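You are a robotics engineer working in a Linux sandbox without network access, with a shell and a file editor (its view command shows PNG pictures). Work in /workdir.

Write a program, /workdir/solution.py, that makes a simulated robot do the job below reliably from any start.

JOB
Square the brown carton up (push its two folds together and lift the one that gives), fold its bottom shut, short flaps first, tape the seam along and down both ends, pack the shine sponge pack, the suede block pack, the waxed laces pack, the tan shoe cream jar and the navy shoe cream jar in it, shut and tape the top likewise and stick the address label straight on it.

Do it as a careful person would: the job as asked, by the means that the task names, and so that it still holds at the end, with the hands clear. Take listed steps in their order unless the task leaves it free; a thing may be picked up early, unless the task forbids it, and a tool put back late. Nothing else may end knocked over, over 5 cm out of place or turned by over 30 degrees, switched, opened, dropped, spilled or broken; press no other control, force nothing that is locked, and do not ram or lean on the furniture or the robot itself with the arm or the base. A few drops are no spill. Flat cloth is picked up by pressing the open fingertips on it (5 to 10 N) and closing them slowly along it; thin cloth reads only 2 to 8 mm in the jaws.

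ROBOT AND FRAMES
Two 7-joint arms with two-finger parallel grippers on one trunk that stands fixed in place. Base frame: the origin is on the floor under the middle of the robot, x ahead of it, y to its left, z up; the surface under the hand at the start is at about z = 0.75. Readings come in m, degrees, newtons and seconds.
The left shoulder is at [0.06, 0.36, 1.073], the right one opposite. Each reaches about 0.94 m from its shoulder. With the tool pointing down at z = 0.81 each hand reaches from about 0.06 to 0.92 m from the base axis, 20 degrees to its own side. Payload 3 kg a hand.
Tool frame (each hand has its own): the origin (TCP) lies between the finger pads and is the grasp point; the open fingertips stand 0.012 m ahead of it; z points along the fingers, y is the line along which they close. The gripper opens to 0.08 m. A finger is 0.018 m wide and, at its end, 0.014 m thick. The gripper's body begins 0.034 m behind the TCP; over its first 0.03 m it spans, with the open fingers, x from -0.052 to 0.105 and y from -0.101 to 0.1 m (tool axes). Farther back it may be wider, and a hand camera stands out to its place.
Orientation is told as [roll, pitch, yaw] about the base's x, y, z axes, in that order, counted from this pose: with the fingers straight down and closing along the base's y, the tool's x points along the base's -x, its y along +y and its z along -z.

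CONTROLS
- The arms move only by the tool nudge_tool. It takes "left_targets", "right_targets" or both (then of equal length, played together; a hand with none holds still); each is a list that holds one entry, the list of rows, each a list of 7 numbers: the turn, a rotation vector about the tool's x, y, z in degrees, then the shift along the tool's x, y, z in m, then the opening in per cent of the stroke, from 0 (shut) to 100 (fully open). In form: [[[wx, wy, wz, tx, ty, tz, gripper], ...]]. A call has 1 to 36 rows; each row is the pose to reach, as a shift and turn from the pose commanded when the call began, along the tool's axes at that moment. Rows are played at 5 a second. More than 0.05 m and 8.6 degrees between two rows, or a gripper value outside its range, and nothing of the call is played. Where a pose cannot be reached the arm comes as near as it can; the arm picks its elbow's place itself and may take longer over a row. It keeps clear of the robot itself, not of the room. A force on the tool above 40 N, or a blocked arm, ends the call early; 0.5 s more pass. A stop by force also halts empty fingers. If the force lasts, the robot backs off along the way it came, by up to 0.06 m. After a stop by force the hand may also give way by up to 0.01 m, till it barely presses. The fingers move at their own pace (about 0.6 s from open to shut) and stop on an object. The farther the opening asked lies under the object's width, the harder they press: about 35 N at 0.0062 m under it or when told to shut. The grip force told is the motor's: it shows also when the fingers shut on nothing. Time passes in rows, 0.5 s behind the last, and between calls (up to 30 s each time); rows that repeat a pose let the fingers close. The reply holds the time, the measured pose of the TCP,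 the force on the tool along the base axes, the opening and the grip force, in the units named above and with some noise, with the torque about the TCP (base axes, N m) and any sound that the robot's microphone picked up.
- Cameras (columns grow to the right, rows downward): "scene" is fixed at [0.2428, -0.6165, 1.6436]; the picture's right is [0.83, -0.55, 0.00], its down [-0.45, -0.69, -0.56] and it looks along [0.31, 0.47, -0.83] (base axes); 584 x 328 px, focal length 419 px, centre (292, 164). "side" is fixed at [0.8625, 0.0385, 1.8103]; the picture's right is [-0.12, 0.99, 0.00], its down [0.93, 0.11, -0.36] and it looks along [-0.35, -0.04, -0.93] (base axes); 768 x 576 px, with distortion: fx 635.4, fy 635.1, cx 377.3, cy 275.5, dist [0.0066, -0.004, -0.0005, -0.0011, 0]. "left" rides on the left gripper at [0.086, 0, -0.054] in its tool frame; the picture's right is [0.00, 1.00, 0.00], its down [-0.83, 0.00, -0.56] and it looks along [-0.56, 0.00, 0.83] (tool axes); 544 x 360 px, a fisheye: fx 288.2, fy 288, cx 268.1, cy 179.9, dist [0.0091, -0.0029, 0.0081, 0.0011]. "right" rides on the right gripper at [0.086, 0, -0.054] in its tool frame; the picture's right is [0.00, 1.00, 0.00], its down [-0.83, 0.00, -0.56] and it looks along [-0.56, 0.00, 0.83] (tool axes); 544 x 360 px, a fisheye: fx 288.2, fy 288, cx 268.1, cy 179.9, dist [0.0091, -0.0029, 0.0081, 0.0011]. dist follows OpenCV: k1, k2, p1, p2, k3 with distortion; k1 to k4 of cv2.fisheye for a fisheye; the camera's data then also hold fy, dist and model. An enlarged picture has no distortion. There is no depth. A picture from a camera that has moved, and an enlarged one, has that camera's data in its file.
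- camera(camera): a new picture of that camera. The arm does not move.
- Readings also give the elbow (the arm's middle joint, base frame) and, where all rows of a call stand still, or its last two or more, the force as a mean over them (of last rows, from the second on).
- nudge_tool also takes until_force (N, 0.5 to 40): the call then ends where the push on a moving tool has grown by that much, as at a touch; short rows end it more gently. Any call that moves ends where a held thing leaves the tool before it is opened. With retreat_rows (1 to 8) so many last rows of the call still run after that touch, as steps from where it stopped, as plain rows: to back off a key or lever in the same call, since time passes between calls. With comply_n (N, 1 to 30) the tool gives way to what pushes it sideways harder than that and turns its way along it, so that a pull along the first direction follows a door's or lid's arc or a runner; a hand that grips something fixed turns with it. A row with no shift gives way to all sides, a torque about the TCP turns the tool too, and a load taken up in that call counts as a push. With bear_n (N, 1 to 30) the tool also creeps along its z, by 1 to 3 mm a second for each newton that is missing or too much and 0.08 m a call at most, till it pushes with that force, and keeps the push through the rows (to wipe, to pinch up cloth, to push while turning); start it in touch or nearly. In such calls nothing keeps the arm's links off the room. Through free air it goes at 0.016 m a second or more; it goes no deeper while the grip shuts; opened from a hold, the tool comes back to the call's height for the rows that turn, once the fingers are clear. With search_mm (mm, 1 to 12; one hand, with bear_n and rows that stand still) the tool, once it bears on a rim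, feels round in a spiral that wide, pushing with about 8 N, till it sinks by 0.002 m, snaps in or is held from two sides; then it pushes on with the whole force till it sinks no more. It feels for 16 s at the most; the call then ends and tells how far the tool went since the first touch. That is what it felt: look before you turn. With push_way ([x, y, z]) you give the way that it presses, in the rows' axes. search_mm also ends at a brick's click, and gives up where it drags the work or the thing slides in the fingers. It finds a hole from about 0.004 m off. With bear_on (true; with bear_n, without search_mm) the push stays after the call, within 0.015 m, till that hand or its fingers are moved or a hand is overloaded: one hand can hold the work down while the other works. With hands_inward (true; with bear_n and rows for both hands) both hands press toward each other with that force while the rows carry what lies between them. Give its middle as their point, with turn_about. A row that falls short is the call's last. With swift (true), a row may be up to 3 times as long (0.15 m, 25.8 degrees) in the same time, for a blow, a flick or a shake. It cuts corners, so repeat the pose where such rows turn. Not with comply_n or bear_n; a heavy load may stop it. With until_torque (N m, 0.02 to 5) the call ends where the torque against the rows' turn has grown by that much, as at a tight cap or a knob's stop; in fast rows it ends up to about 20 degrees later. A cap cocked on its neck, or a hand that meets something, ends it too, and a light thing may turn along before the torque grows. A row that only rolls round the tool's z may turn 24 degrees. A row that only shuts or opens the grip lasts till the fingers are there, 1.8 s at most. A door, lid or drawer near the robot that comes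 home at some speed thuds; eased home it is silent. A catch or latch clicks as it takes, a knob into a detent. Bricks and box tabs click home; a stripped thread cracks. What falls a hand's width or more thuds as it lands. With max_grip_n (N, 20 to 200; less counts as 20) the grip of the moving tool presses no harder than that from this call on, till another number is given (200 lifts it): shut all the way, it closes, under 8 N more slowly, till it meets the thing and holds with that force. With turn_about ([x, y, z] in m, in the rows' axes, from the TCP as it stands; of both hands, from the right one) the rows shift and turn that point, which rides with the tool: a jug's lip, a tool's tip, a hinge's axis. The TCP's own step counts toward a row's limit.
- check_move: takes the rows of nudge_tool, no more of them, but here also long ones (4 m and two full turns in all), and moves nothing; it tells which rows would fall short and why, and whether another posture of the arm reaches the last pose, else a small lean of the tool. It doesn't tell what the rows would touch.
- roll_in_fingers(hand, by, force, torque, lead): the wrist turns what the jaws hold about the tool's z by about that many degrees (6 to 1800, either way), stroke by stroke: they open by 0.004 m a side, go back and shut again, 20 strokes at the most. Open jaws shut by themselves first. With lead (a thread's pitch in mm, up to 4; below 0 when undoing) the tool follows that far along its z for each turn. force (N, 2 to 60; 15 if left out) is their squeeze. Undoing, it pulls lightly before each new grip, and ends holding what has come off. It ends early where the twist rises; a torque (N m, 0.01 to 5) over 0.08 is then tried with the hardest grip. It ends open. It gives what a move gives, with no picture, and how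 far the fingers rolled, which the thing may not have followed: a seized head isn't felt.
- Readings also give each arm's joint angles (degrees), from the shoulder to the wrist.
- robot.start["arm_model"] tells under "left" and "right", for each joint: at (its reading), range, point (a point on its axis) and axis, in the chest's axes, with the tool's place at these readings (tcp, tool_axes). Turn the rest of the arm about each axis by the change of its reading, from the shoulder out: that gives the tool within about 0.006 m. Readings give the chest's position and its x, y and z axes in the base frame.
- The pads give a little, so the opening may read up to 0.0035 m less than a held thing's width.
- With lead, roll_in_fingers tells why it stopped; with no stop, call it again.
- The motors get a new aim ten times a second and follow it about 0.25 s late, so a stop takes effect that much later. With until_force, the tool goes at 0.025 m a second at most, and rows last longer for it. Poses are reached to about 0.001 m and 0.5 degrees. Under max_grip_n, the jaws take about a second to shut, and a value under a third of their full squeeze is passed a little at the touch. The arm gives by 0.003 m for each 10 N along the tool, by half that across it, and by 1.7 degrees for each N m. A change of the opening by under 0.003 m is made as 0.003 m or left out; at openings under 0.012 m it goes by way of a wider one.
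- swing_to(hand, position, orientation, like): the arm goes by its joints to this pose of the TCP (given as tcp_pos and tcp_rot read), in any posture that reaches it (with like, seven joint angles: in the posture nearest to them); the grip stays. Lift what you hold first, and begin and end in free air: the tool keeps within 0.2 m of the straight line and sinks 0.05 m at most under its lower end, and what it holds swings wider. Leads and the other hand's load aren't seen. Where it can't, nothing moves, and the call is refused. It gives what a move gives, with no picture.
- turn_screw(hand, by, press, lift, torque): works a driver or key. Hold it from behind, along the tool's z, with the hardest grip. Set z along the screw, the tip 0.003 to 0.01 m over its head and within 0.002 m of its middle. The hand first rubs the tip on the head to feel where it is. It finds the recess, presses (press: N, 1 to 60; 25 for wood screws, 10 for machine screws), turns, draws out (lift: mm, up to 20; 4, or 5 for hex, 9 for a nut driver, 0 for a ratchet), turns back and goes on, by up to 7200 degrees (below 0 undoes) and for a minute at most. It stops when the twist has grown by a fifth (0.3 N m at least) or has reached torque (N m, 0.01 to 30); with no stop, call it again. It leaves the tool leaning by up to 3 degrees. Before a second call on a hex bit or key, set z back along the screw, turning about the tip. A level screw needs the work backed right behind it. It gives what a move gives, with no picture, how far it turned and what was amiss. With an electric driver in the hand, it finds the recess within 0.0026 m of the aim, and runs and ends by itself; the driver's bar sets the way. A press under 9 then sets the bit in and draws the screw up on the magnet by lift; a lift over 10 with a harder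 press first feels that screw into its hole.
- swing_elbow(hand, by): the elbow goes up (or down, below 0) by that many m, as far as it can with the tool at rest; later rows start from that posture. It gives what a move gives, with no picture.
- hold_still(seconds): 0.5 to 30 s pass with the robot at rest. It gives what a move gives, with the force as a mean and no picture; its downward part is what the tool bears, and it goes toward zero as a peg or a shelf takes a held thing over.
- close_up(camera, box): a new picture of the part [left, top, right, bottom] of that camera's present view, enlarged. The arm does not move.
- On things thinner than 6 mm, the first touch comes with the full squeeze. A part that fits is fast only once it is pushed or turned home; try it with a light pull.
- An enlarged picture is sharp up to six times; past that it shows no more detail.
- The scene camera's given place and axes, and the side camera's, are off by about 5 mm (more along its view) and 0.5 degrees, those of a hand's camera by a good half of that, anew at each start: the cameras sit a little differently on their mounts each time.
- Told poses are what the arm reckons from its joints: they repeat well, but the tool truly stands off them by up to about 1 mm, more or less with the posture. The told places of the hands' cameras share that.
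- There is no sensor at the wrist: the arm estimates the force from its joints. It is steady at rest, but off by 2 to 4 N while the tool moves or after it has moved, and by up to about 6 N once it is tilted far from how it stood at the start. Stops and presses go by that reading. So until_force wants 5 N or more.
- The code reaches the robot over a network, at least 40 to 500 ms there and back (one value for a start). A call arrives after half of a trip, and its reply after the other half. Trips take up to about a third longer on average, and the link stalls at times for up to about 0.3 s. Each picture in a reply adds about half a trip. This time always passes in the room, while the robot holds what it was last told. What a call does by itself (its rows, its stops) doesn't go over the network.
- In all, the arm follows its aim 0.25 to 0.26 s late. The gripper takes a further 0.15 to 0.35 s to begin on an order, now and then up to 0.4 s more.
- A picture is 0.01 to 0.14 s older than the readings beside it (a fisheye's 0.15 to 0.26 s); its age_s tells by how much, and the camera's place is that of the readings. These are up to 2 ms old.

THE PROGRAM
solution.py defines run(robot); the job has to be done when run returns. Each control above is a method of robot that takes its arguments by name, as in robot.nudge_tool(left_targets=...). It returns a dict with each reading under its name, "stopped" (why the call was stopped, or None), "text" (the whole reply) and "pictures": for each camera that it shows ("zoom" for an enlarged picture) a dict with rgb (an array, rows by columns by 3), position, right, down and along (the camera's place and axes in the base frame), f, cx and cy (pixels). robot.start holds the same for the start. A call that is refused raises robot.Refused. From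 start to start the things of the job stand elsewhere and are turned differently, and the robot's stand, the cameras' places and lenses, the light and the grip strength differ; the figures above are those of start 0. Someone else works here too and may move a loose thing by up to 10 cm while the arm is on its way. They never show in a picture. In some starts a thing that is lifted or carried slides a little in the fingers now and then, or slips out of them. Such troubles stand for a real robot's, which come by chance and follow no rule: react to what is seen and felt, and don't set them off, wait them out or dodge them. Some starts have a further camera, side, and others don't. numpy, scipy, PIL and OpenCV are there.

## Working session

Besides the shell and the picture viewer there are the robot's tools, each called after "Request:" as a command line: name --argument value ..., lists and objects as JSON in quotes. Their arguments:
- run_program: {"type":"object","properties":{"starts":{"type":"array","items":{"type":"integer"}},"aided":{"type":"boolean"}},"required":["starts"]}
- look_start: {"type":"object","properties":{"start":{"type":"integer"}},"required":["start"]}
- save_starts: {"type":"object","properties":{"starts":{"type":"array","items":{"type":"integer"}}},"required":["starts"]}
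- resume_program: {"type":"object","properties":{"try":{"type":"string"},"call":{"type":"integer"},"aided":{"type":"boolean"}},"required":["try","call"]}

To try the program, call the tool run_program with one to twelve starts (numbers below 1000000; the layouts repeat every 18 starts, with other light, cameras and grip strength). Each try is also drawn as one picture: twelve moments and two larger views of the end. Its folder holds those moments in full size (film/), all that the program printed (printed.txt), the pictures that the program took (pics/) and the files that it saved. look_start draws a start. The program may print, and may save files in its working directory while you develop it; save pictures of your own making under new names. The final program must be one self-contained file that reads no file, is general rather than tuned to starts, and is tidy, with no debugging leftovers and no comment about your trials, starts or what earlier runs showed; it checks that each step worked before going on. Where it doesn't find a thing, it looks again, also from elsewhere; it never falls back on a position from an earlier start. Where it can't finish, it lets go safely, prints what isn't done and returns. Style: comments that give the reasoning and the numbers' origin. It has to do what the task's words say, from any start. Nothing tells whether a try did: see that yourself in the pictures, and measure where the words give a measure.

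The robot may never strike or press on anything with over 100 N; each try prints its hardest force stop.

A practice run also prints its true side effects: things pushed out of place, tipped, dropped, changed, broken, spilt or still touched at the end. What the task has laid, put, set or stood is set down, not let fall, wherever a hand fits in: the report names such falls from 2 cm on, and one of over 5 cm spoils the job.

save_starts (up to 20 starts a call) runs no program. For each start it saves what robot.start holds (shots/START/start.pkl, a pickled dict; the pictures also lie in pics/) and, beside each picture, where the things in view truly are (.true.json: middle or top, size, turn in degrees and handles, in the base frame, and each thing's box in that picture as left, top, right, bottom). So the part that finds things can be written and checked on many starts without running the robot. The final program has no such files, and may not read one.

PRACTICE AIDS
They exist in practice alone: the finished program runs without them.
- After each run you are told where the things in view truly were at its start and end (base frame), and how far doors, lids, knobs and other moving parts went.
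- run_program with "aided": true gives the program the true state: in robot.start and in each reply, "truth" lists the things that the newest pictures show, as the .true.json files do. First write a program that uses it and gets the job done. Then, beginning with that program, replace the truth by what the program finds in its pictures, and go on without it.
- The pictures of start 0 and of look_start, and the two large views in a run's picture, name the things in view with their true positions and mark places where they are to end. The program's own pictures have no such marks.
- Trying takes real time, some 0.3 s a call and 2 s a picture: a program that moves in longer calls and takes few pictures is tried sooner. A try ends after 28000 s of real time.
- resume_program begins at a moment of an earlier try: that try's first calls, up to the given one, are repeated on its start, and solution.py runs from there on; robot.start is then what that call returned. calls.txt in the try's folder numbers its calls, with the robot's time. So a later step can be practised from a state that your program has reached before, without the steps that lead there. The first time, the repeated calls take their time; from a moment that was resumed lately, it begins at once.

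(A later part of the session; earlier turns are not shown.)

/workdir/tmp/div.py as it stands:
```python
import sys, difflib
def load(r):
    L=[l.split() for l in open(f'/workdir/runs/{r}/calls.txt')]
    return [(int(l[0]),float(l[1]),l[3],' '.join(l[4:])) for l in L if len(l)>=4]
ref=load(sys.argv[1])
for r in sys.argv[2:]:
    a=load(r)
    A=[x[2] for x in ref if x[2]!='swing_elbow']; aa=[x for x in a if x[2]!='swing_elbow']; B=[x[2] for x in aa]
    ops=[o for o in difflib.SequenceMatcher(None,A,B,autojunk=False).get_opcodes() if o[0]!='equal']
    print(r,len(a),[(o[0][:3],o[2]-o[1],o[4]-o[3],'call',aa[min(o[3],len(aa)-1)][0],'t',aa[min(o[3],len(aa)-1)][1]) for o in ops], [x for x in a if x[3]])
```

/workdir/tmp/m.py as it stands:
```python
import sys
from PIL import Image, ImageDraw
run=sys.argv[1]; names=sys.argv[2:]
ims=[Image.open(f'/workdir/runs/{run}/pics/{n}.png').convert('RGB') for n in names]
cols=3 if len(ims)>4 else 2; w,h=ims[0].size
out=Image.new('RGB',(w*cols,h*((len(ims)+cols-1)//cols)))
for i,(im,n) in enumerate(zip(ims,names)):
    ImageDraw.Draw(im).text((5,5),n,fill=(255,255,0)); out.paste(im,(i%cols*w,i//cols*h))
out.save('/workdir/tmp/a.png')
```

```bash
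cd /workdir; cp solution.py tmp/solution_080.py; rm -rf tmp/src_080; cp -r src tmp/src_080; python3 tmp/div.py 080_start170 $(cd runs; ls -d 080_*); ls runs/080_start178/pics | grep png | tail -26 | tr '\n' ' '; echo; awk '{print $1,$2,$4}' runs/080_start178/calls.txt | sed -n 120,196p | tr '\n' ';'; python3 tmp/m.py 080_start178 $(ls runs/080_start178/pics | grep png | tail -12 | sed 's/.png//')
```

```text
080_start170 439 [] []
080_start171 439 [] []
080_start172 476 [('ins', 0, 19, 'call', 234, 't', 550.4), ('ins', 0, 18, 'call', 380, 't', 870.0)] []
080_start173 440 [] []
080_start174 439 [] []
080_start175 473 [('ins', 0, 34, 'call', 250, 't', 600.9)] []
080_start176 454 [('ins', 0, 15, 'call', 294, 't', 638.7)] []
080_start177 457 [('ins', 0, 18, 'call', 266, 't', 575.3)] []
080_start178 196 [('del', 238, 0, 'call', 143, 't', 329.5), ('rep', 6, 1, 'call', 157, 't', 359.2), ('del', 6, 0, 'call', 159, 't', 364.1), ('ins', 0, 1, 'call', 165, 't', 374.0), ('rep', 9, 6, 'call', 167, 't', 379.9), ('ins', 0, 1, 'call', 179, 't', 402.7), ('ins', 0, 16, 'call', 181, 't', 408.8)] []
080_start179 457 [('ins', 0, 18, 'call', 282, 't', 624.2)] []
080_start180 454 [('ins', 0, 14, 'call', 34, 't', 67.1)] []
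080_start184 455 [('ins', 0, 15, 'call', 247, 't', 539.6)] []
161_right.png 167_right.png 171_right.png 174_right.png 178_right.png 184_left.png 185_right.png 188_right.png 191_right.png 193_right.png 195_right.png 200_left.png 201_right.png 203_right.png 206_right.png 209_right.png 211_right.png 215_left.png 216_right.png 218_right.png 222_right.png 224_right.png 226_right.png 231_left.png 232_right.png 234_right.png 
120 281.8 camera;121 282.4 camera;122 285.4 swing_to;123 287.4 swing_to;124 287.9 camera;125 290.6 swing_to;126 292.8 nudge_tool;127 293.3 camera;128 297.3 nudge_tool;129 299.1 nudge_tool;130 300.6 nudge_tool;131 303.2 nudge_tool;132 304.9 swing_to;133 305.5 camera;134 310.4 swing_to;135 312.1 nudge_tool;136 312.6 camera;137 316.2 nudge_tool;138 318.2 nudge_tool;139 318.8 camera;140 320.3 nudge_tool;141 327.2 nudge_tool;142 327.7 camera;143 329.5 nudge_tool;144 333.1 nudge_tool;145 334.9 nudge_tool;146 337.9 swing_to;147 340.1 swing_to;148 340.7 camera;149 341.3 camera;150 344.8 swing_to;151 345.3 camera;152 347.7 swing_to;153 351.4 swing_to;154 351.9 camera;155 354.8 swing_to;156 355.4 camera;157 359.2 swing_to;158 359.7 camera;159 364.1 nudge_tool;160 366.6 swing_to;161 368.8 swing_to;162 369.4 camera;163 370.0 camera;164 373.4 swing_to;165 374.0 camera;166 376.2 swing_to;167 379.9 swing_to;168 380.5 camera;169 383.4 swing_to;170 383.9 camera;171 387.7 swing_to;172 388.3 camera;173 392.7 nudge_tool;174 395.2 swing_to;175 397.6 swing_to;176 398.1 camera;177 398.8 camera;178 402.2 swing_to;179 402.7 camera;180 405.2 swing_to;181 408.8 swing_to;182 409.4 camera;183 412.3 swing_to;184 412.8 camera;185 416.7 swing_to;186 417.3 camera;187 421.7 nudge_tool;188 424.2 swing_to;189 426.5 swing_to;190 427.1 camera;191 427.7 camera;192 431.2 swing_to;193 431.7 camera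;194 433.2 nudge_tool;195 435.6 swing_to;196 439.3 swing_to;
```

View /workdir/tmp/a.png

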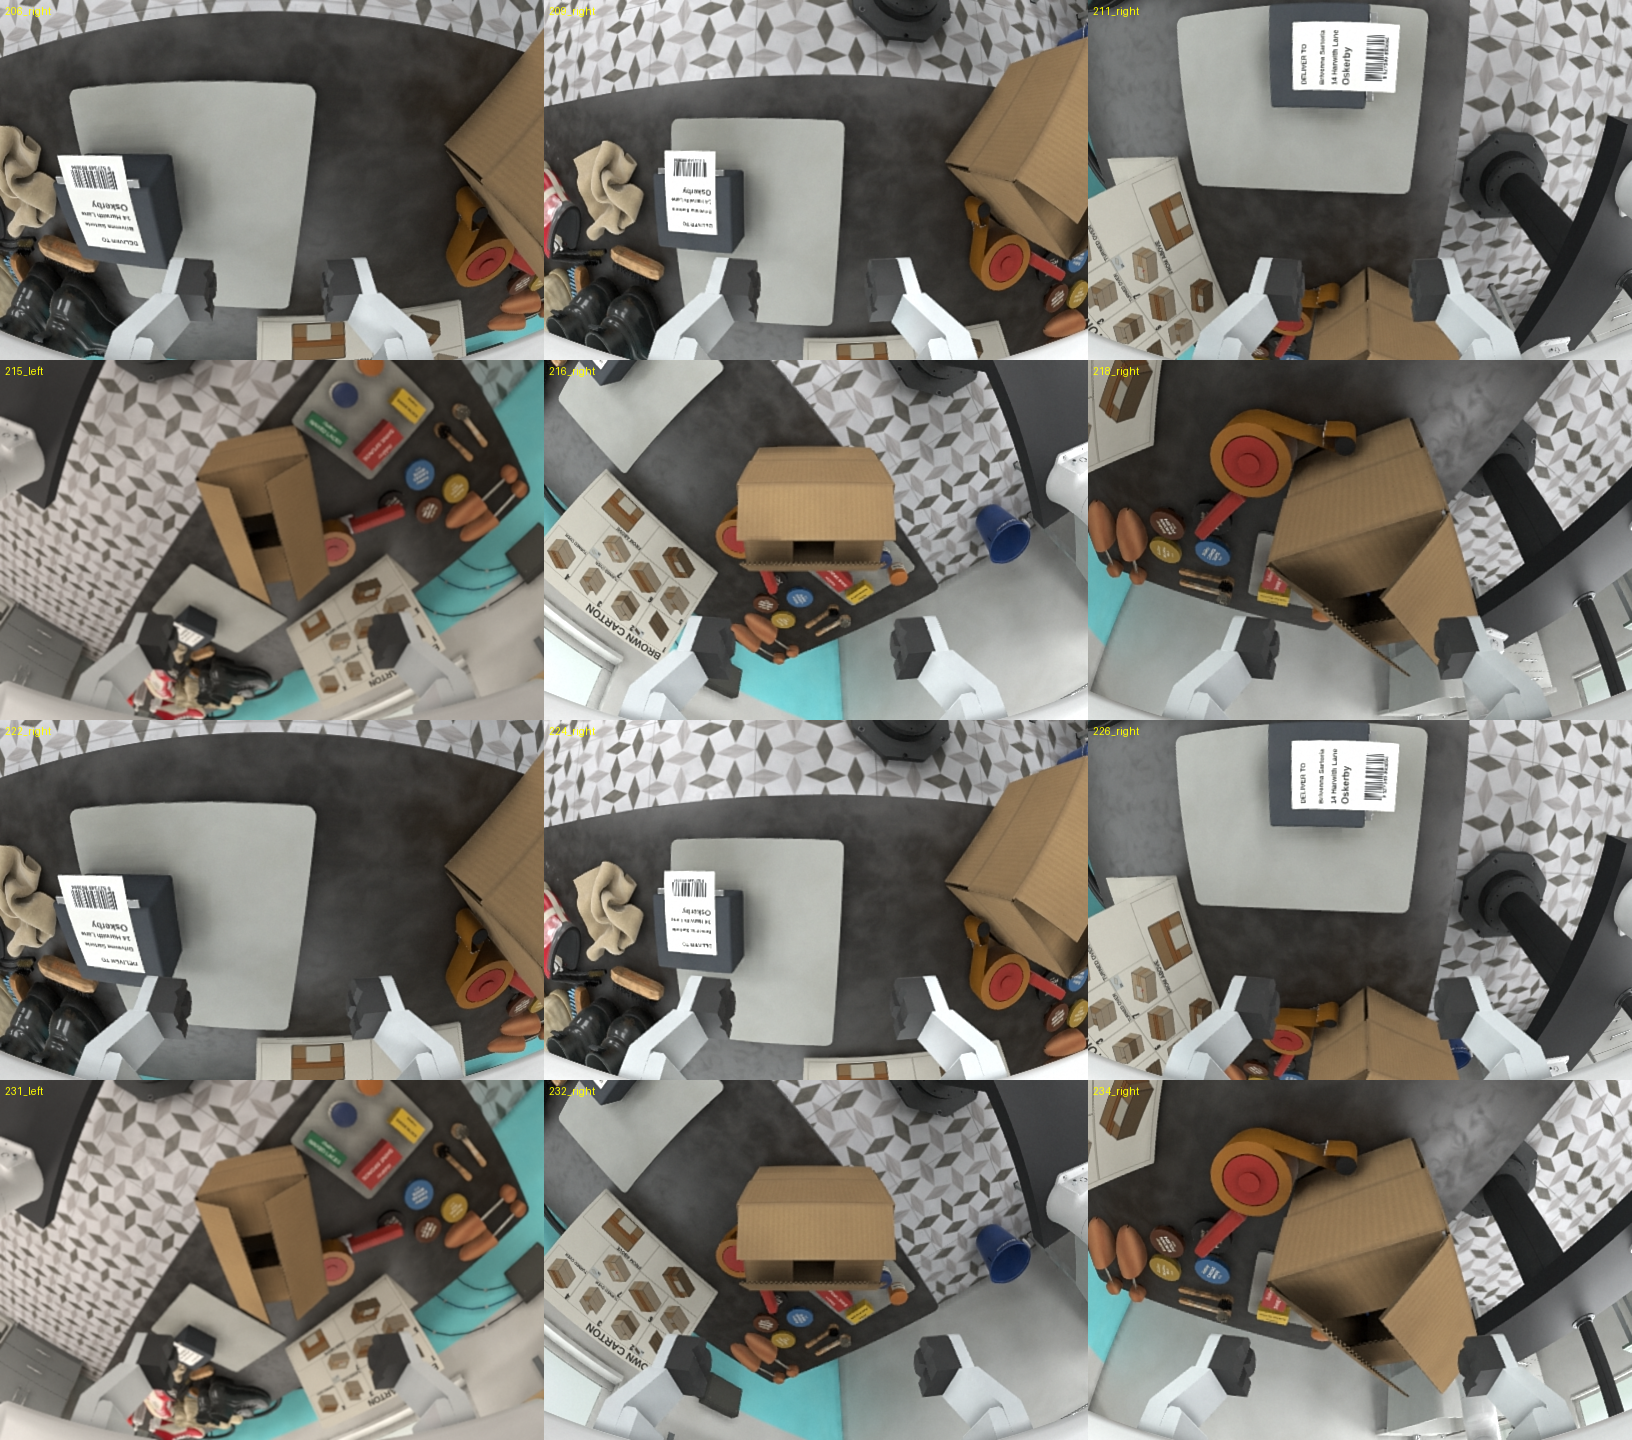

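```bash
cd /workdir; ls; ls tmp | head -100; wc -l solution.py src/*.py
```

```text
__pycache__
dev
log.txt
pics
runs
shots
solution.py
src
start0
tmp
__pycache__
a.png
a401.png
a449.png
all_scene.png
all_side.png
b.png
c.png
c1.py
c2.py
c3.py
chk.py
chk2.py
div.py
drop.py
dryroll.py
e.py
e1.py
e2.py
e3.py
e4.py
e5.py
ed.py
f1.txt
f2.txt
final.py
gap_roll.py
k1.py
k2.py
k3.py
lab.py
lab2.py
lab3.py
lens_057_start22.pkl
lens_057_start29.pkl
lens_057_start34.pkl
lens_058_start23.pkl
lens_058_start32.pkl
lens_058_start37.pkl
lens_058_start40.pkl
lens_058_start48.pkl
lens_058_start52.pkl
log.txt
m.py
mc.py
p1.py
p10.py
p11.py
p12.py
p13.py
p14.py
p2.pkl
p2.py
p3.py
p4.py
p5.py
p6.py
p7.py
p8.py
p9.py
q1.py
q2.py
q3.py
q4.py
reg.py
replay_flat.py
solution_070.py
solution_079.py
solution_080.py
src_063
src_064
src_065
src_069
src_070
src_079
src_080
t1.py
t2.py
t3.py
t4.py
t5.py
t6.py
true_mounts.pkl
v1.png
v1.py
v2.py
v3.py
x_c.py
x_tape.py
x_wall.py
  1809 solution.py
   317 src/a_core.py
   535 src/b_see.py
   586 src/c_moves.py
   371 src/d_job.py
  3618 total
```

```bash
cd /workdir; cat tmp/chk.py; cat tmp/chk2.py; ls -d */080* 2>/dev/null; ls -d 080* tries/080* 2>/dev/null
```

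```text
import sys, glob, os
from PIL import Image, ImageDraw
pref, starts, out = sys.argv[1], sys.argv[2].split(','), sys.argv[3]
rows=[]
for s in starts:
    d=f'runs/{pref}_start{s}/pics'
    P=sorted(os.path.basename(p)[:-4] for p in glob.glob(d+'/*.png')); P=[p for p in P if not p.startswith('000')]
    n=[int(p.split('_')[0]) for p in P]
    tri=[i for i in range(1,len(P)-2) if n[i]-n[i-1]>25 and P[i].endswith('left') and P[i+1].endswith('right') and P[i+2].endswith('right')]
    picks=[]
    for i in tri: picks+=[P[i],P[i+2]]
    picks+=P[-1:]
    rows.append((s,d,picks))
W,H=300,230
im=Image.new('RGB',(W*max(len(r[2]) for r in rows),H*len(rows)))
for j,(s,d,picks) in enumerate(rows):
    for i,p in enumerate(picks):
        a=Image.open(f'{d}/{p}.png').convert('RGB')
        near = i%2==1
        w,h=(390,299) if near else (260,199)
        cy=180+(0 if near else 15)
        a=a.crop((268-w//2,cy-h//2,268+w//2,cy+h//2)).resize((W,H),Image.LANCZOS)
        ImageDraw.Draw(a).text((3,3),f'{s} {p}',fill=(255,255,0)); im.paste(a,(i*W,j*H))
im.save(out)
import sys, glob, os
from PIL import Image, ImageDraw
pref, starts, out = sys.argv[1], sys.argv[2].split(','), sys.argv[3]
cells=[]
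for s in starts:
    d=f'runs/{pref}_start{s}/pics'
    P=sorted(os.path.basename(p)[:-4] for p in glob.glob(d+'/*.png')); P=[p for p in P if not p.startswith('000')]
    n=[int(p.split('_')[0]) for p in P]
    tri=[i for i in range(1,len(P)-2) if n[i]-n[i-1]>25 and P[i].endswith('left') and P[i+1].endswith('right') and P[i+2].endswith('right')]
    cells+=[(s,d,P[i]) for i in tri]
W,H=255,200; C=6
im=Image.new('RGB',(W*C,H*((len(cells)+C-1)//C)))
for k,(s,d,p) in enumerate(cells):
    a=Image.open(f'{d}/{p}.png').convert('RGB').crop((175,40,345,173)).resize((W,H),Image.LANCZOS)
    ImageDraw.Draw(a).text((3,3),f'{s} {p}',fill=(255,0,0)); im.paste(a,(k%C*W,k//C*H))
im.save(out)
runs/080_start170
runs/080_start171
runs/080_start172
runs/080_start173
runs/080_start174
runs/080_start175
runs/080_start176
runs/080_start177
runs/080_start178
runs/080_start179
runs/080_start180
runs/080_start184
```

```bash
cd /workdir; cat src/a_core.py
```

```text
"""Make up a carton, pack the order in it, tape it shut and label it.

The flat carton is opened on its side, stood on its head, squared, shut and taped. Then it is turned
over, packed, shut, taped and labelled. All things are found with the two hand cameras. The robot
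looks before each step, once more from just above the work, and again afterwards; a step that did
not take is repeated from what is seen then.
"""
import itertools
import math
import time
from functools import partial
from typing import NamedTuple

import cv2
import numpy as np
from scipy import optimize
from scipy.spatial.transform import Rotation


# ---------------------------------------------------------------------------------------------
# Small geometry helpers (metres and degrees, base frame)
# ---------------------------------------------------------------------------------------------

def V(*values):
    return np.array(values, float)


X, Y, Z = np.eye(3)
DOWN = np.diag([-1.0, 1.0, -1.0])       # tool axes at roll = pitch = yaw = 0


def sind(a):
    return math.sin(math.radians(a))


def cosd(a):
    return math.cos(math.radians(a))


def norm(v):
    return float(np.linalg.norm(v))


def unit(v):
    return np.asarray(v, float) / np.linalg.norm(v)


def ramp(v, lo, hi):
    """0 below lo, 1 above hi, linear between."""
    return min(1.0, max(0.0, (v - lo) / (hi - lo)))


def wrap(a, period=360.0):
    return (a + period / 2) % period - period / 2


def heading(yaw):
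    return V(cosd(yaw), sind(yaw), 0)


def at(p, z):
    """The point above or below p at height z."""
    return V(p[0], p[1], z)


def rot(axis, deg):
    return Rotation.from_rotvec(unit(axis) * math.radians(deg)).as_matrix()


def angle_between(A, B):
    return math.degrees(Rotation.from_matrix(A.T @ B).magnitude())


def hand(fingers, camera):
    """Tool axes with the fingers along `fingers` and the camera's side (tool x) toward `camera`."""
    z = unit(fingers)
    x = unit(camera - z * (camera @ z))
    return np.column_stack([x, np.cross(z, x), z])


def leaning(toward, deg):
    """Direction of the fingers when the wrist leans by deg from upright toward `toward`."""
    return -toward * sind(deg) - Z * cosd(deg)


# ---------------------------------------------------------------------------------------------
# The arms
# ---------------------------------------------------------------------------------------------

HANDS = ('left', 'right')
SIDE = {'left': 1, 'right': -1}
SHOULDER = {h: V(0.06, 0.36 * SIDE[h], 1.073) for h in HANDS}
# Link vectors as they follow from robot.start['arm_model']; the left arm reads joints 1, 3, 5, 7 mirrored.
UPPER_ARM, FOREARM, WRIST_TO_TCP = V(0.0825, 0, 0.316), V(-0.0825, 0, 0.384), V(-0.088, 0, 0.2071)
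JOINT_SIGN = {'left': V(-1, 1, -1, 1, -1, 1, -1), 'right': np.ones(7)}
JOINT_RANGE = V((-164, 164), (-99, 99), (-164, 164), (6, 174), (-164, 164), (-33, 179), (-209, 119))
TIP = 0.012             # fingertips ahead of the TCP
FINGER_HALF = 0.009     # half a finger's width (tool x)
FINGER_THICK = 0.014    # a finger's thickness at its end (tool y)
PER_CENT = 0.0008       # of the gripper's stroke
PARK = {h: V(0.55, 0.42 * SIDE[h], 1.13) for h in HANDS}    # out to its side, over everything


def Ry(a):
    return V((math.cos(a), 0, math.sin(a)), (0, 1, 0), (-math.sin(a), 0, math.cos(a)))


def Rz(a):
    return V((math.cos(a), -math.sin(a), 0), (math.sin(a), math.cos(a), 0), (0, 0, 1))


def postures(h, p, R, swivel):
    """The joint angles that reach a pose with the elbow at this swivel (0 is elbow up, 90 is out
    to its side). For each angle of joint 7 the wrist and the elbow follow in closed form; the
    angles sought are those at which the axes of joints 5 and 6 come out square to each other."""
    a, b = norm(UPPER_ARM), norm(FOREARM)
    bend = [math.atan2(v[0], v[2]) for v in (UPPER_ARM, FOREARM)]

    def links(q7):
        R6 = R @ Rz(-q7)
        reach = p - R6 @ WRIST_TO_TCP - SHOULDER[h]
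        far = norm(reach)
        if not 0.15 < far < a + b - 0.002:
            return None
        along = reach / far
        up = unit(Z - along * along[2])
        out = up * cosd(swivel) - SIDE[h] * np.cross(along, up) * sind(swivel)
        rise = math.acos((a * a + far * far - b * b) / (2 * a * far))
        upper, axis = along * math.cos(rise) + out * math.sin(rise), np.cross(out, along)
        R3 = np.column_stack([np.cross(axis, upper), axis, upper]) @ Ry(-bend[0])
        q4 = math.acos((far * far - a * a - b * b) / (2 * a * b)) + bend[0] - bend[1]
        return R3, q4, (R3 @ Ry(q4)).T @ R6

    grid = np.radians(np.arange(-210.0, 211.0, 4.0))
    skew = [found and found[2][2, 1] for found in map(links, grid)]
    for i in range(len(grid) - 1):
        if skew[i] is None or skew[i + 1] is None or skew[i] * skew[i + 1] > 0:
            continue
        q7 = grid[i] + (grid[i + 1] - grid[i]) * skew[i] / (skew[i] - skew[i + 1])
        R3, q4, W = links(q7)
        for s in (1, -1):
            q = [math.atan2(s * R3[1, 2], s * R3[0, 2]), s * math.acos(np.clip(R3[2, 2], -1, 1)),
                 math.atan2(s * R3[2, 1], -s * R3[2, 0]), q4, math.atan2(-W[0, 1], W[1, 1]),
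                 math.atan2(-W[2, 0], W[2, 2]), q7]
            q = np.degrees(q) * JOINT_SIGN[h]
            if np.all(q > JOINT_RANGE[:, 0] + 4) and np.all(q < JOINT_RANGE[:, 1] - 4) and abs(q[0]) < 140:
                yield q


def reaches(h, p, R, swivel):
    return any(True for _ in postures(h, p, R, swivel))


class Failed(Exception):
    """A step did not work; the text says why."""


class Moved(Failed):
    """A thing is no longer where it was seen."""


class Dropped(Failed):
    """A thing has slipped out of the jaws."""


class Blocked(Failed):
    """The fingers have come down on something."""


class Rig:
    """Keeps the pose last commanded for each hand and turns base-frame poses into rows."""

    def __init__(self, robot):
        self.robot = robot
        self.last = robot.start
        self.p, self.R, self.g = {}, {}, {}
        for h in HANDS:
            self.sync(h)
            self.g[h] = min(100.0, self.width(h) / PER_CENT)

    def pos(self, h):
        return V(*self.last[h + '_tcp_pos'])

    def axes(self, h):
        return Rotation.from_euler('xyz', self.last[h + '_tcp_rot'], degrees=True).as_matrix() @ DOWN

    def force(self, h):
        return V(*self.last[h + '_ft_force'])

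    def torque(self, h):
        return V(*self.last[h + '_torque'])

    def width(self, h):
        return self.last[h + '_grip_width']

    def sync(self, h):
        self.p[h], self.R[h] = self.pos(h), self.axes(h)

    def wait(self, seconds):
        self.last = self.robot.hold_still(seconds=seconds)

    def play(self, paths, **options):
        """One nudge_tool call. Returns why it stopped, which only a guarded move may."""
        rows = {h + '_targets': [[[float(v) for v in np.r_[
            np.degrees(Rotation.from_matrix(self.R[h].T @ R).as_rotvec()), self.R[h].T @ (p - self.p[h]), g]]
            for p, R, g in path]] for h, path in paths.items()}
        self.last = self.robot.nudge_tool(**rows, **options)
        stopped = self.last['stopped']
        short = False
        for h, path in paths.items():
            self.p[h], self.R[h], self.g[h] = path[-1]
            # A loaded arm gives way (0.003 m per 10 N, 1.7 degrees per N m); more than that is a miss.
            miss = norm(self.pos(h) - self.p[h]) - 0.0004 * norm(self.force(h))
            turn_miss = angle_between(self.axes(h), self.R[h]) - 2 * norm(self.torque(h))
            if stopped or 'bear_n' in options:
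                self.sync(h)
            elif miss > 0.005 or turn_miss > 3:
                self.sync(h)
                short = short or miss > 0.015 or turn_miss > 6
        if stopped and 'left the tool' in stopped:
            raise Dropped('a thing slipped out of the jaws')
        if short or (stopped and 'until_force' not in options):
            raise Failed(f'a move did not get through ({stopped or "it fell short"})')
        return stopped

    def go(self, left=None, right=None, step=0.04, turn=7.0, hold=0, **options):
        """Move one hand or both in step through waypoints (position, axes, opening); None keeps a
        part. step and turn are the most that one row (0.2 s) may do; hold repeats the last row."""
        ways = {h: w if isinstance(w, list) else [w] for h, w in zip(HANDS, (left, right)) if w is not None}
        now = {h: (self.p[h], self.R[h], self.g[h]) for h in ways}
        paths = {h: [] for h in ways}
        for i in range(max(len(w) for w in ways.values())):
            goal, spin, count = {}, {}, 1
            for h, way in ways.items():
                given = tuple(way[min(i, len(way) - 1)]) + (None,) * 3
                goal[h] = tuple(old if new is None else new for old, new in zip(now[h], given))
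                spin[h] = Rotation.from_matrix(now[h][1].T @ goal[h][1]).as_rotvec()
                count = max(count, math.ceil(norm(goal[h][0] - now[h][0]) / step - 1e-6),
                            math.ceil(math.degrees(norm(spin[h])) / turn - 1e-6))
            for h in ways:
                for k in np.arange(1, count + 1) / count:
                    paths[h].append((now[h][0] + (goal[h][0] - now[h][0]) * k,
                                     now[h][1] @ Rotation.from_rotvec(spin[h] * k).as_matrix(), goal[h][2]))
            now = goal
        for path in paths.values():
            path += path[-1:] * hold
        for first in range(0, len(path), 36):
            stopped = self.play({h: rows[first:first + 36] for h, rows in paths.items()}, **options)
            if stopped:
                return stopped
        return None

    def follow(self, steps, **options):
        """As go, through a list of {hand: waypoint}."""
        return self.go(**{h: [step[h] for step in steps] for h in steps[0]}, **options)

    def swing(self, h, p, R, swivel, detour=True):
        """Go by the joints, in free air, into the posture with this swivel and the wrist bent the
        usual way: the moves that follow then stay clear of the joints' ends and of a straight wrist."""
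        found = [(abs(off) + 2 * max(0, 15 - q[5]) + max(0, 10 - q[1]), q)
                 for off in (0, -8, 8, -16, 16, -30, 30, -45) for q in postures(h, p, R, swivel + off)]
        if not found:
            raise Failed('a pose is out of reach')
        like = min(found, key=lambda f: f[0])[1]
        rpy = Rotation.from_matrix(R @ DOWN.T).as_euler('xyz', degrees=True)
        try:
            self.last = self.robot.swing_to(hand=h, position=p.tolist(), orientation=rpy.tolist(), like=like.tolist())
        except self.robot.Refused as why:
            if not detour:
                raise Failed(f'a swing was refused ({why})') from why
            self.swing(h, PARK[h] + Z * 0.1, DOWN, 50, False)
            return self.swing(h, p, R, swivel, False)
        self.p[h], self.R[h] = p, R
        if self.last['stopped'] or norm(self.pos(h) - p) > 0.01:
            self.sync(h)
            raise Failed('a swing did not get through')

    def elbow(self, h, joint2):
        """With the tool at rest, raise or lower the elbow till joint 2 reads about this (90 is level)."""
        by = UPPER_ARM[2] * (cosd(joint2) - cosd(abs(self.last[h + '_joint angles'][1])))
        if abs(by) > 0.012:
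            self.last = self.robot.swing_elbow(hand=h, by=by)

    def swing_both(self, poses, swivel):
        for h in HANDS:
            self.swing(h, *poses[h][:2], swivel)

    def park(self, h):
        if norm(self.p[h] - PARK[h]) > 0.01:
            self.swing(h, PARK[h], DOWN, 55)

    def reach(self, h, p, R=None):
        """The last bit of the way to a thing, guarded. 10 N is well over the force reading's error."""
        if self.go(**{h: (p, R)}, step=0.01, until_force=10):
            raise Blocked('the fingers met something on their way')

    def holds(self, h, width):
        """The pads give by up to 0.0035 m, but shut on nothing the jaws read under 0.001."""
        return max(0.0015, width - 0.005) < self.width(h) < width + 0.004

    def expect(self, h, width, what):
        if not self.holds(h, width):
            raise Dropped(f'{what} is not in the jaws')

    def set_down(self, *hands):
        """Lower whatever hangs in these hands till it stands."""
        drop = min(self.p[h][2] for h in hands) - TABLE - 0.04
        self.go(**{h: (self.p[h] - Z * drop,) for h in hands}, step=0.005, until_force=8)

    def release(self):
        self.go(**{h: (None, None, min(100, (self.width(h) + 0.02) / PER_CENT)) for h in HANDS}, hold=3)

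    def rise(self, h):
        """Back out along the fingers, then up over the highest flap."""
        back = self.p[h] - self.R[h][:, 2] * 0.05
        if self.p[h][2] < 1.015:
            self.go(**{h: [(back,), (at(back, max(back[2], 1.05)),)]}, step=0.02)
```

```bash
cd /workdir; cat src/d_job.py
```

```text
# ---------------------------------------------------------------------------------------------
# The job
# ---------------------------------------------------------------------------------------------

WORK_YAW = 50       # turned so, the seam runs where the right arm can lead the gun all along it
# Four viewpoints round the board on each side, as (ahead of the flat, out from it, azimuth, angle, distance).
SURVEY = ((0.0, 0.33, -130, 22, 0.42), (0.03, 0.36, 180, 30, 0.34),
          (-0.02, 0.3, 180, 2, 0.42), (0.04, 0.26, 90, 28, 0.4))


class Job:
    """The steps, each with its check. self.box is the carton as last seen; its `rest` holds its
    skew and, once it stands, the angles of the near, far, right and left flap."""

    def __init__(self, robot):
        self.rig = Rig(robot)
        self.eyes = Eyes(self.rig)
        self.faults = (Failed, robot.Refused)
        self.felt = []          # (a good's place, the spot) where a fingertip has met something

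    def steps(self):
        return [('find the things', self.survey),
                ('open the flat carton', self.open_carton),
                ('stand it up', self.stand_carton),
                ('square it', self.square_carton),
                ('fold its bottom shut', self.shut),
                ('tape its bottom', self.tape_seam),
                ('turn it over', self.turn_carton),
                ('pack the goods', self.pack_goods),
                ('fold its top shut', self.shut),
                ('tape its top', self.tape_seam),
                ('stick the label on', self.stick_label)]

    def let_go(self):
        self.rig.release()
        for h in HANDS:
            self.rig.rise(h)

    def achieve(self, done, act, look, tries=4):
        """Act and look again till it is done. A thing that was moved meanwhile is just sought anew."""
        why = 'it did not take'
        for _ in range(tries):
            if done():
                return
            try:
                act()
            except Moved as moved:
                why = moved
                for h in HANDS:
                    self.rig.rise(h)
            except self.faults as fault:
                why = fault
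                self.let_go()
            look()
        if not done():
            raise Failed(why)

    def see_box(self, kind=None, c=None, yaw=None, rest=None):
        """Look for the carton, both as it should be now and as it was."""
        was = self.box
        should = np.r_[(was.c if c is None else c)[:2], was.yaw if yaw is None else yaw,
                       was.rest if rest is None else rest]
        guesses = [(kind or was.kind, should)]
        if kind or c is not None or was.kind is LYING:
            guesses.append((was.kind, was.pose))
        self.box = self.eyes.find(*guesses)

    def box_at(self, c, yaw):
        return norm(self.box.c - c) < 0.02 and abs(self.box.yaw - yaw) < 6

    # The places -----------------------------------------------------------------------------

    def survey(self):
        rig, eyes = self.rig, self.eyes
        for h in HANDS[::-1]:
            rig.park(h)
        # The flat lies somewhere in front of the robot, with a board on each side of it.
        flat = eyes.find((LYING, V(0.62, 0.04, 0, 2)), reach=0.25)
        self.order_board, self.goods = self.survey_board('left', flat, GOODS)
        tool_board, (self.gun, self.label) = self.survey_board('right', flat, (GUN, LABEL_FED))
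        self.plan({'left': self.order_board, 'right': tool_board})
        self.box = eyes.find((LYING, flat.pose))

    def survey_board(self, h, flat, kinds):
        """Look at one board from all round, calibrate that hand's camera on it and find what lies on it."""
        eyes, lens, kind, s = self.eyes, self.eyes.lenses[h], BOARDS[h], SIDE[h]
        middle = at(flat.c - flat.u * 0.085, TABLE)
        views = [eyes.look(middle + X * ahead, [(h, s * out, s * azimuth, down, far)])[0]
                 for ahead, out, azimuth, down, far in SURVEY]
        guess = V(middle[0], middle[1] + s * 0.36, 0, 1)
        hiding = [feeder(fit(LABEL_FED, views, guess[:3], 0.22))] if LABEL_FED in kinds else []
        board = fit(kind, [view.anew(hiding) for view in views], guess, 0.15)
        lens.match([view.picture for view in views + flat.finder.views if view.lens is lens],
                   board.c[0] - kind.size[0] / 2 - 0.03)
        lens.calibrate(0)
        board = fit(kind, [view.anew(hiding) for view in views], board.pose, 0) or eyes.find((kind, guess))
        # A board that seems too large tells how much nearer the camera is than it is said to be.
        far = np.mean([norm(view.origin - at(board.c, BOARD_TOP)) for view in board.finder.views])
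        lens.calibrate(np.clip((board.rest[0] - 1) * far, -0.01, 0.01))
        views, guess = [view.anew() for view in views], np.r_[board.pose[:3], BOARD_TOP]
        guesses = [(thing, guess[:len(thing.steps)]) for thing in kinds]
        things = [fit(thing, views, pose, 0.13) or eyes.find((thing, pose)) for thing, pose in guesses]
        self.rig.park(h)
        return board, things

    def plan(self, boards):
        """The carton has the lane between the boards, which is little wider than the flat."""
        def edge(h, x):
            board = boards[h]
            point = board.c - SIDE[h] * board.u * board.kind.size[1] / 2
            return point[1] + (x - point[0]) * board.w[1] / board.w[0]

        near = {h: boards[h].c[0] - boards[h].kind.size[0] / 2 for h in HANDS}
        # The flat is opened so near that the right hand's body (0.101 m) stays 0.012 m short of the
        # tape roll (0.057 m in radius), but not so near that it could tip over the table's edge.
        roll = gun_reds(*self.gun.pose)[1].mean(0)
        x = np.clip(roll[0] - 0.17, near['right'] + 0.03, near['right'] + 0.046)
        left, right = edge('left', x), max(edge('right', x + dx) for dx in (-0.035, 0.135))
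        # The left fingertips need 0.034 m of table beside the fold; the right ones can stay over the board.
        self.flat_place = V(x, right + max(0.003, (left - right - FLAT_LEN - 0.034) / 2) + FLAT_LEN - 0.12, 0)
        # Standing, it stays on the table (whose edge is some 0.045 m short of the boards) but near
        # enough for the wrists, and between the tape roll and the goods.
        x = max(0.58, min(near.values()) + 0.075)
        self.lane = V(x, (left + right) / 2, 0)
        # At the gun the gripper's body (0.101 m to each side) must miss the feeder and the corner of
        # the turned carton (0.148 m). Apart from that, the farther right the easier for the right arm.
        self.gun_home = self.gun.c + self.gun.u * max(0, self.crowding()), self.gun.yaw
        self.work_place = V(x, max(-0.045, gun_grip(*self.gun_home)[0][1] + 0.256), 0)
        # Turning over and packing need room for the left hand's body on the side of the goods.
        self.fill_place = V(x, min(left - 0.21, self.lane[1] + 0.02), 0)
        self.spare_place = V(x, right + HALF_U + 0.012, 0)

    def crowding(self):
        """How much too near the gun lies to the feeder, which reaches 0.06 m from the label."""
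        return 0.168 - (self.gun.c - self.label.c) @ self.label.u

    # The carton -----------------------------------------------------------------------------

    def open_carton(self):
        def placed():
            off = abs(self.box.c - self.flat_place)
            return off[0] < 0.007 and off[1] < 0.012 and abs(self.box.yaw) < 2.5

        def act():
            if self.box.rest[0] < 12:
                self.achieve(placed, lambda: slide_flat(self.rig, self.eyes, self.box, self.flat_place),
                             lambda: self.see_box(c=self.flat_place, yaw=0))
            open_flat(self.rig, self.eyes, self.box, x_end())

        def x_end():
            """The level hand that stands it up needs room between the tube and its own shoulder."""
            return max(self.flat_place[0], 0.6 + 0.055 * ramp(-self.lane[1], 0, 0.12))

        # It springs back to about 45 degrees, and has then come 0.12 m to the right.
        self.achieve(lambda: self.box.rest[0] > 32, act,
                     lambda: self.see_box(c=V(x_end(), self.flat_place[1] - 0.12), rest=[45]))

    def stand_carton(self):
        # The pinch is 0.065 m from the middle of the hanging tube.
        self.achieve(lambda: self.box.kind is UPTURNED,
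                     lambda: stand_up(self.rig, self.eyes, self.box, self.lane + X * 0.065),
                     lambda: self.see_box(UPTURNED, self.lane, 0, (55, 0, 0, 0, 0)))

    def place_open(self, c, yaw):
        """Bring the open carton to a place, and square it on the way if it is not."""
        def square():
            return abs(self.box.rest[0] - 90) < 5

        self.achieve(lambda: square() and self.box_at(c, yaw),
                     lambda: carry_open(self.rig, self.eyes, self.box, c, yaw, None if square() else self.lane),
                     lambda: self.see_box(c=c, yaw=yaw, rest=np.r_[90, self.box.rest[1:]]))

    def square_carton(self):
        # A near flap that has been bent out is weaker than the far one: the carton then gives way
        # toward it by 0.009 m as the two are folded.
        self.place_open(self.work_place + heading(WORK_YAW) * 0.009 * (self.box.rest[1] < -30), WORK_YAW)

    def shut(self):
        """A short flap that stands a little above level does not show, but it jams the long ones.
        So as long as those are up, each try begins with the short flaps."""
        def act():
            if max(self.box.rest[1:3]) < 25:
                fold_short(self.rig, self.eyes, self.box)
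                self.see_box(rest=np.r_[self.box.rest[:3], 88, 88])
            if min(self.box.rest[3:]) < 40:
                raise Failed('a short flap is not down')
            fold_long(self.rig, self.eyes, self.box)

        self.square_carton()
        self.achieve(lambda: min(self.box.rest[1:3]) > 38, act, lambda: self.see_box(rest=(90, 52, 52, 88, 88)))

    def see_gun(self):
        self.rig.park('left')
        self.gun = self.eyes.find((GUN, self.gun.pose))
        self.label = fit(LABEL_FED, self.gun.finder.views, self.label.pose, 0.13) or self.label

    def tape_seam(self):
        rig, eyes = self.rig, self.eyes

        def act():
            self.see_gun()
            self.achieve(lambda: self.crowding() < 0.004,
                         lambda: shift_gun(rig, eyes, self.gun, self.crowding()), self.see_gun)
            tape(rig, eyes, self.gun, self.box, self.gun_home)

        def look():
            """The usual views show the seam and the left end; the right end needs one more."""
            nonlocal taped
            self.see_box(rest=(90, 90, 90, 90, 90))
            box = self.box
            end = eyes.look(at(box.c - box.u * 0.1, box.top - 0.02), [('right', 0, box.yaw - 115, 48, 0.27)])
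            taped = min(box.rest[1:3]) > 70 and tape_shows(box, box.finder.views + end, (-1, 1))

        taped = False
        self.achieve(lambda: taped, act, look)

    def turn_carton(self):
        def look():
            """Both ways up it has much the same outline, so the tape on top tells."""
            shut = self.box.rest
            self.see_box(UPRIGHT, rest=(90, 0, 0, 0, 0))
            views, pose = self.box.finder.views, self.box.pose
            self.box = fit(UPTURNED, views, np.r_[pose[:3], shut], 0)
            if not tape_shows(self.box, views, ()):
                self.box = fit(UPRIGHT, views, np.r_[pose[:4], 0, 0, 0, 0], 0)

        def act():
            self.achieve(lambda: self.box_at(self.fill_place, 0),
                         lambda: carry_shut(self.rig, self.eyes, self.box, self.fill_place),
                         lambda: self.see_box(c=self.fill_place, yaw=0))
            turn_over(self.rig, self.eyes, self.box)

        self.achieve(lambda: self.box.kind is UPRIGHT, act, look)

    # The goods and the label ----------------------------------------------------------------

    def pack_goods(self):
        rig, eyes = self.rig, self.eyes
        self.achieve(lambda: self.box.rest[1] < -30, lambda: splay_near_flap(rig, eyes, self.box),
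                     lambda: self.see_box(rest=(90, -45, 0, 0, 0)))
        # The hand only fits over the carton's middle line, so the goods make two piles there: the
        # packs, largest first, by the far wall and the jars by the near one. Both end under the lid.
        piles = {0.032: FLOOR, -0.047: FLOOR}
        while self.goods:
            across = -0.047 if self.goods[0].kind.jar else 0.032
            piles[across] += self.pack_next(across, piles[across])
            self.goods.pop(0)
        self.see_box()

    def see_good(self, astray):
        """The next good. One that is astray may lie anywhere between its board and the carton."""
        thing, board = self.goods[0], self.order_board
        kinds = fallen(thing.kind) if astray else [thing.kind]
        guess = np.r_[(thing.c + self.box.c + Y * HALF_U)[:2] / 2, 0, (TABLE + BOARD_TOP) / 2] if astray else thing.pose
        self.rig.park('right')
        thing = self.eyes.find(*[(kind, guess) for kind in kinds], reach=0.24 if astray else 0.13)
        on_board = np.all(abs(V(board.w, board.u) @ (thing.c - board.c)) < V(*board.kind.size) / 2)
        guess = np.r_[thing.pose[:3], BOARD_TOP if on_board else TABLE]
        return max((fit(kind, thing.finder.views, guess, 0.015) for kind in kinds), key=lambda seen: seen.quality)

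    def grasp(self, thing):
        """The hold on a good and the way that the camera is to point; None if the carton is in the way.
        Only -45 to 275 degrees let the wrist turn to the carton. Room for the fingers comes first."""
        def room(grasp, solids):
            hold, yaw = grasp
            return min(0.003, clearance(*hold.pose(thing.c, yaw, thing.rest[0]), hold.kind.size[1] + SPARE, solids))

        yaws = np.arange(-45, 275, 22.5) if thing.kind.most else thing.yaw + np.arange(-360, 541, 180)
        ways = holds(thing)
        yaws = [yaw for yaw in sorted(yaws, key=lambda yaw: abs(yaw - 110))
                if -45 <= yaw <= 275 and reaches('left', *ways[0].pose(thing.c, yaw, thing.rest[0]), 50)]
        grasps = [grasp for grasp in itertools.product(ways, yaws) if room(grasp, self.box.solids()) == 0.003]
        others = [solid for other in self.goods[1:] for solid in other.solids()]
        others += [spot for c, spot in self.felt if norm(c - thing.c) < 0.006]
        return max(grasps, key=lambda grasp: round(room(grasp, others), 4), default=None)

    def put_back(self, thing):
        """Bring a good back to its own place on the board, where the hand can take it as it should."""
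        own = self.goods[0]
        grasps = self.grasp(thing), self.grasp(own)
        if None in grasps:
            raise Failed(f'the hand cannot get at {thing.kind.name}')
        hold, yaw = grasps[0][0], grasps[1][1]
        place = own.c, yaw, BOARD_TOP
        if hold.on_end():       # so that it tips over into that place
            place = own.c + heading(yaw) * hold.kind.size[2] / 2, yaw - 90, BOARD_TOP
        carry_good(self.rig, hold, take_good(self.rig, self.eyes, thing, *grasps[0]), place)
        lower_good(self.rig, hold, place, BOARD_TOP + 0.03)

    def pack_next(self, across, foot):
        """Returns by how much the pile is sure to have grown; a good that slips may also fall in."""
        rig, eyes, kind = self.rig, self.eyes, self.goods[0].kind
        packed, astray, grown = False, False, 0

        def act():
            nonlocal packed, grown
            thing = self.see_good(astray)
            if self.grasp(thing) is None:
                self.place_open(self.spare_place, 0)
                thing = self.see_good(True)
            grasp = self.grasp(thing)
            try:
                if grasp is None or grasp[0].shift or grasp[0].on_end() or self.box_at(self.spare_place, 0):
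                    self.put_back(thing)
                elif self.box_at(self.fill_place, 0):
                    # Over the near pile, the gripper's back meets the carton's rim 0.017 m above the floor.
                    pack(rig, eyes, thing, *grasp, self.box, across, max(foot, FLOOR + 0.017 * (across < 0)))
                    packed, grown = lies_in(self.box, kind, eyes.view('left')), thing.kind.size[2]
            except Blocked:         # by a thing that was not seen, so the next grasp has to be another
                spots = fingertips(rig.pos('left'), rig.axes('left'), rig.width('left'))
                self.felt += [(thing.c, spot) for spot in spots]
                raise
            if not self.box_at(self.fill_place, 0):
                self.place_open(self.fill_place, 0)

        def look():
            nonlocal packed, astray
            if not packed:
                self.see_box()
                rig.park('right')
                above = eyes.look(at(self.box.c, FLOOR), [('left', 0, 180, 4, 0.38)])[0]
                packed, astray = lies_in(self.box, kind, above), True

        self.achieve(lambda: packed, act, look, tries=7)
        return grown

    def stick_label(self):
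        rig, eyes = self.rig, self.eyes
        stage = 'fed'

        def act():
            nonlocal stage
            rig.park('left')
            if stage == 'fed':
                self.label = eyes.find((LABEL_FED, self.label.pose))
                take_label(rig, eyes, self.label)
                stage = 'held'
            # In the middle of the near flap, as the leaflet shows it.
            lay_label(rig, eyes, self.box, self.box.c - self.box.w * 0.04)
            stage = 'laid'

        self.achieve(lambda: stage == 'laid', act, self.see_box)
        box = self.box
        guess = np.r_[(box.c - box.w * 0.04)[:2], box.yaw + 90]
        label = fit(LABEL_LAID, box.finder.views, guess, 0.06) or eyes.find((LABEL_LAID, guess))
        rig.park('left')
        press_label(rig, label, box)
        self.see_box()
        label = fit(LABEL_LAID, self.box.finder.views, label.pose, 0.03)
        if not label or abs(wrap(label.yaw - self.box.yaw, 90)) > 5:
            raise Failed('the label does not lie straight on the lid')


def run(robot):
    job = Job(robot)
    steps = job.steps()
    try:
        while steps:
            steps[0][1]()
            steps.pop(0)
    except Exception as why:        # whatever it is, the hands still have to let go and clear off
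        print(f'Stopped, as {why}. Not done: {", ".join(what for what, _ in steps)}.')
    try:
        if steps:
            job.let_go()
        for h in HANDS:
            job.rig.park(h)
    except job.faults as why:
        print(f'The hands are not parked, as {why}.')
```

```bash
cd /workdir; tail -25 runs/080_start178/calls.txt | cut -c1-260; cat runs/080_start178/printed.txt; ls runs/080_start178/pics | grep png | tail -20; ls runs/080_start178 runs/080_start178/film
```

```text
172 388.3 s camera
173 392.7 s nudge_tool
174 395.2 s swing_to
175 397.6 s swing_to
176 398.1 s camera
177 398.8 s camera
178 402.2 s swing_to
179 402.7 s camera
180 405.2 s swing_to
181 408.8 s swing_to
182 409.4 s camera
183 412.3 s swing_to
184 412.8 s camera
185 416.7 s swing_to
186 417.3 s camera
187 421.7 s nudge_tool
188 424.2 s swing_to
189 426.5 s swing_to
190 427.1 s camera
191 427.7 s camera
192 431.2 s swing_to
193 431.7 s camera
194 433.2 s nudge_tool
195 435.6 s swing_to
196 439.3 s swing_to
Stopped, as the tape gun was not found. Not done: tape its bottom, turn it over, pack the goods, fold its top shut, tape its top, stick the label on.
185_right.png
188_right.png
191_right.png
193_right.png
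195_right.png
200_left.png
201_right.png
203_right.png
206_right.png
209_right.png
211_right.png
215_left.png
216_right.png
218_right.png
222_right.png
224_right.png
226_right.png
231_left.png
232_right.png
234_right.png
runs/080_start178:
calls.txt
film
film.png
pics
printed.txt
solution.py

runs/080_start178/film:
00_0s.png
01_28s.png
02_53s.png
03_70s.png
04_93s.png
05_125s.png
06_156s.png
07_196s.png
08_246s.png
09_291s.png
10_364s.png
11_439s.png
```

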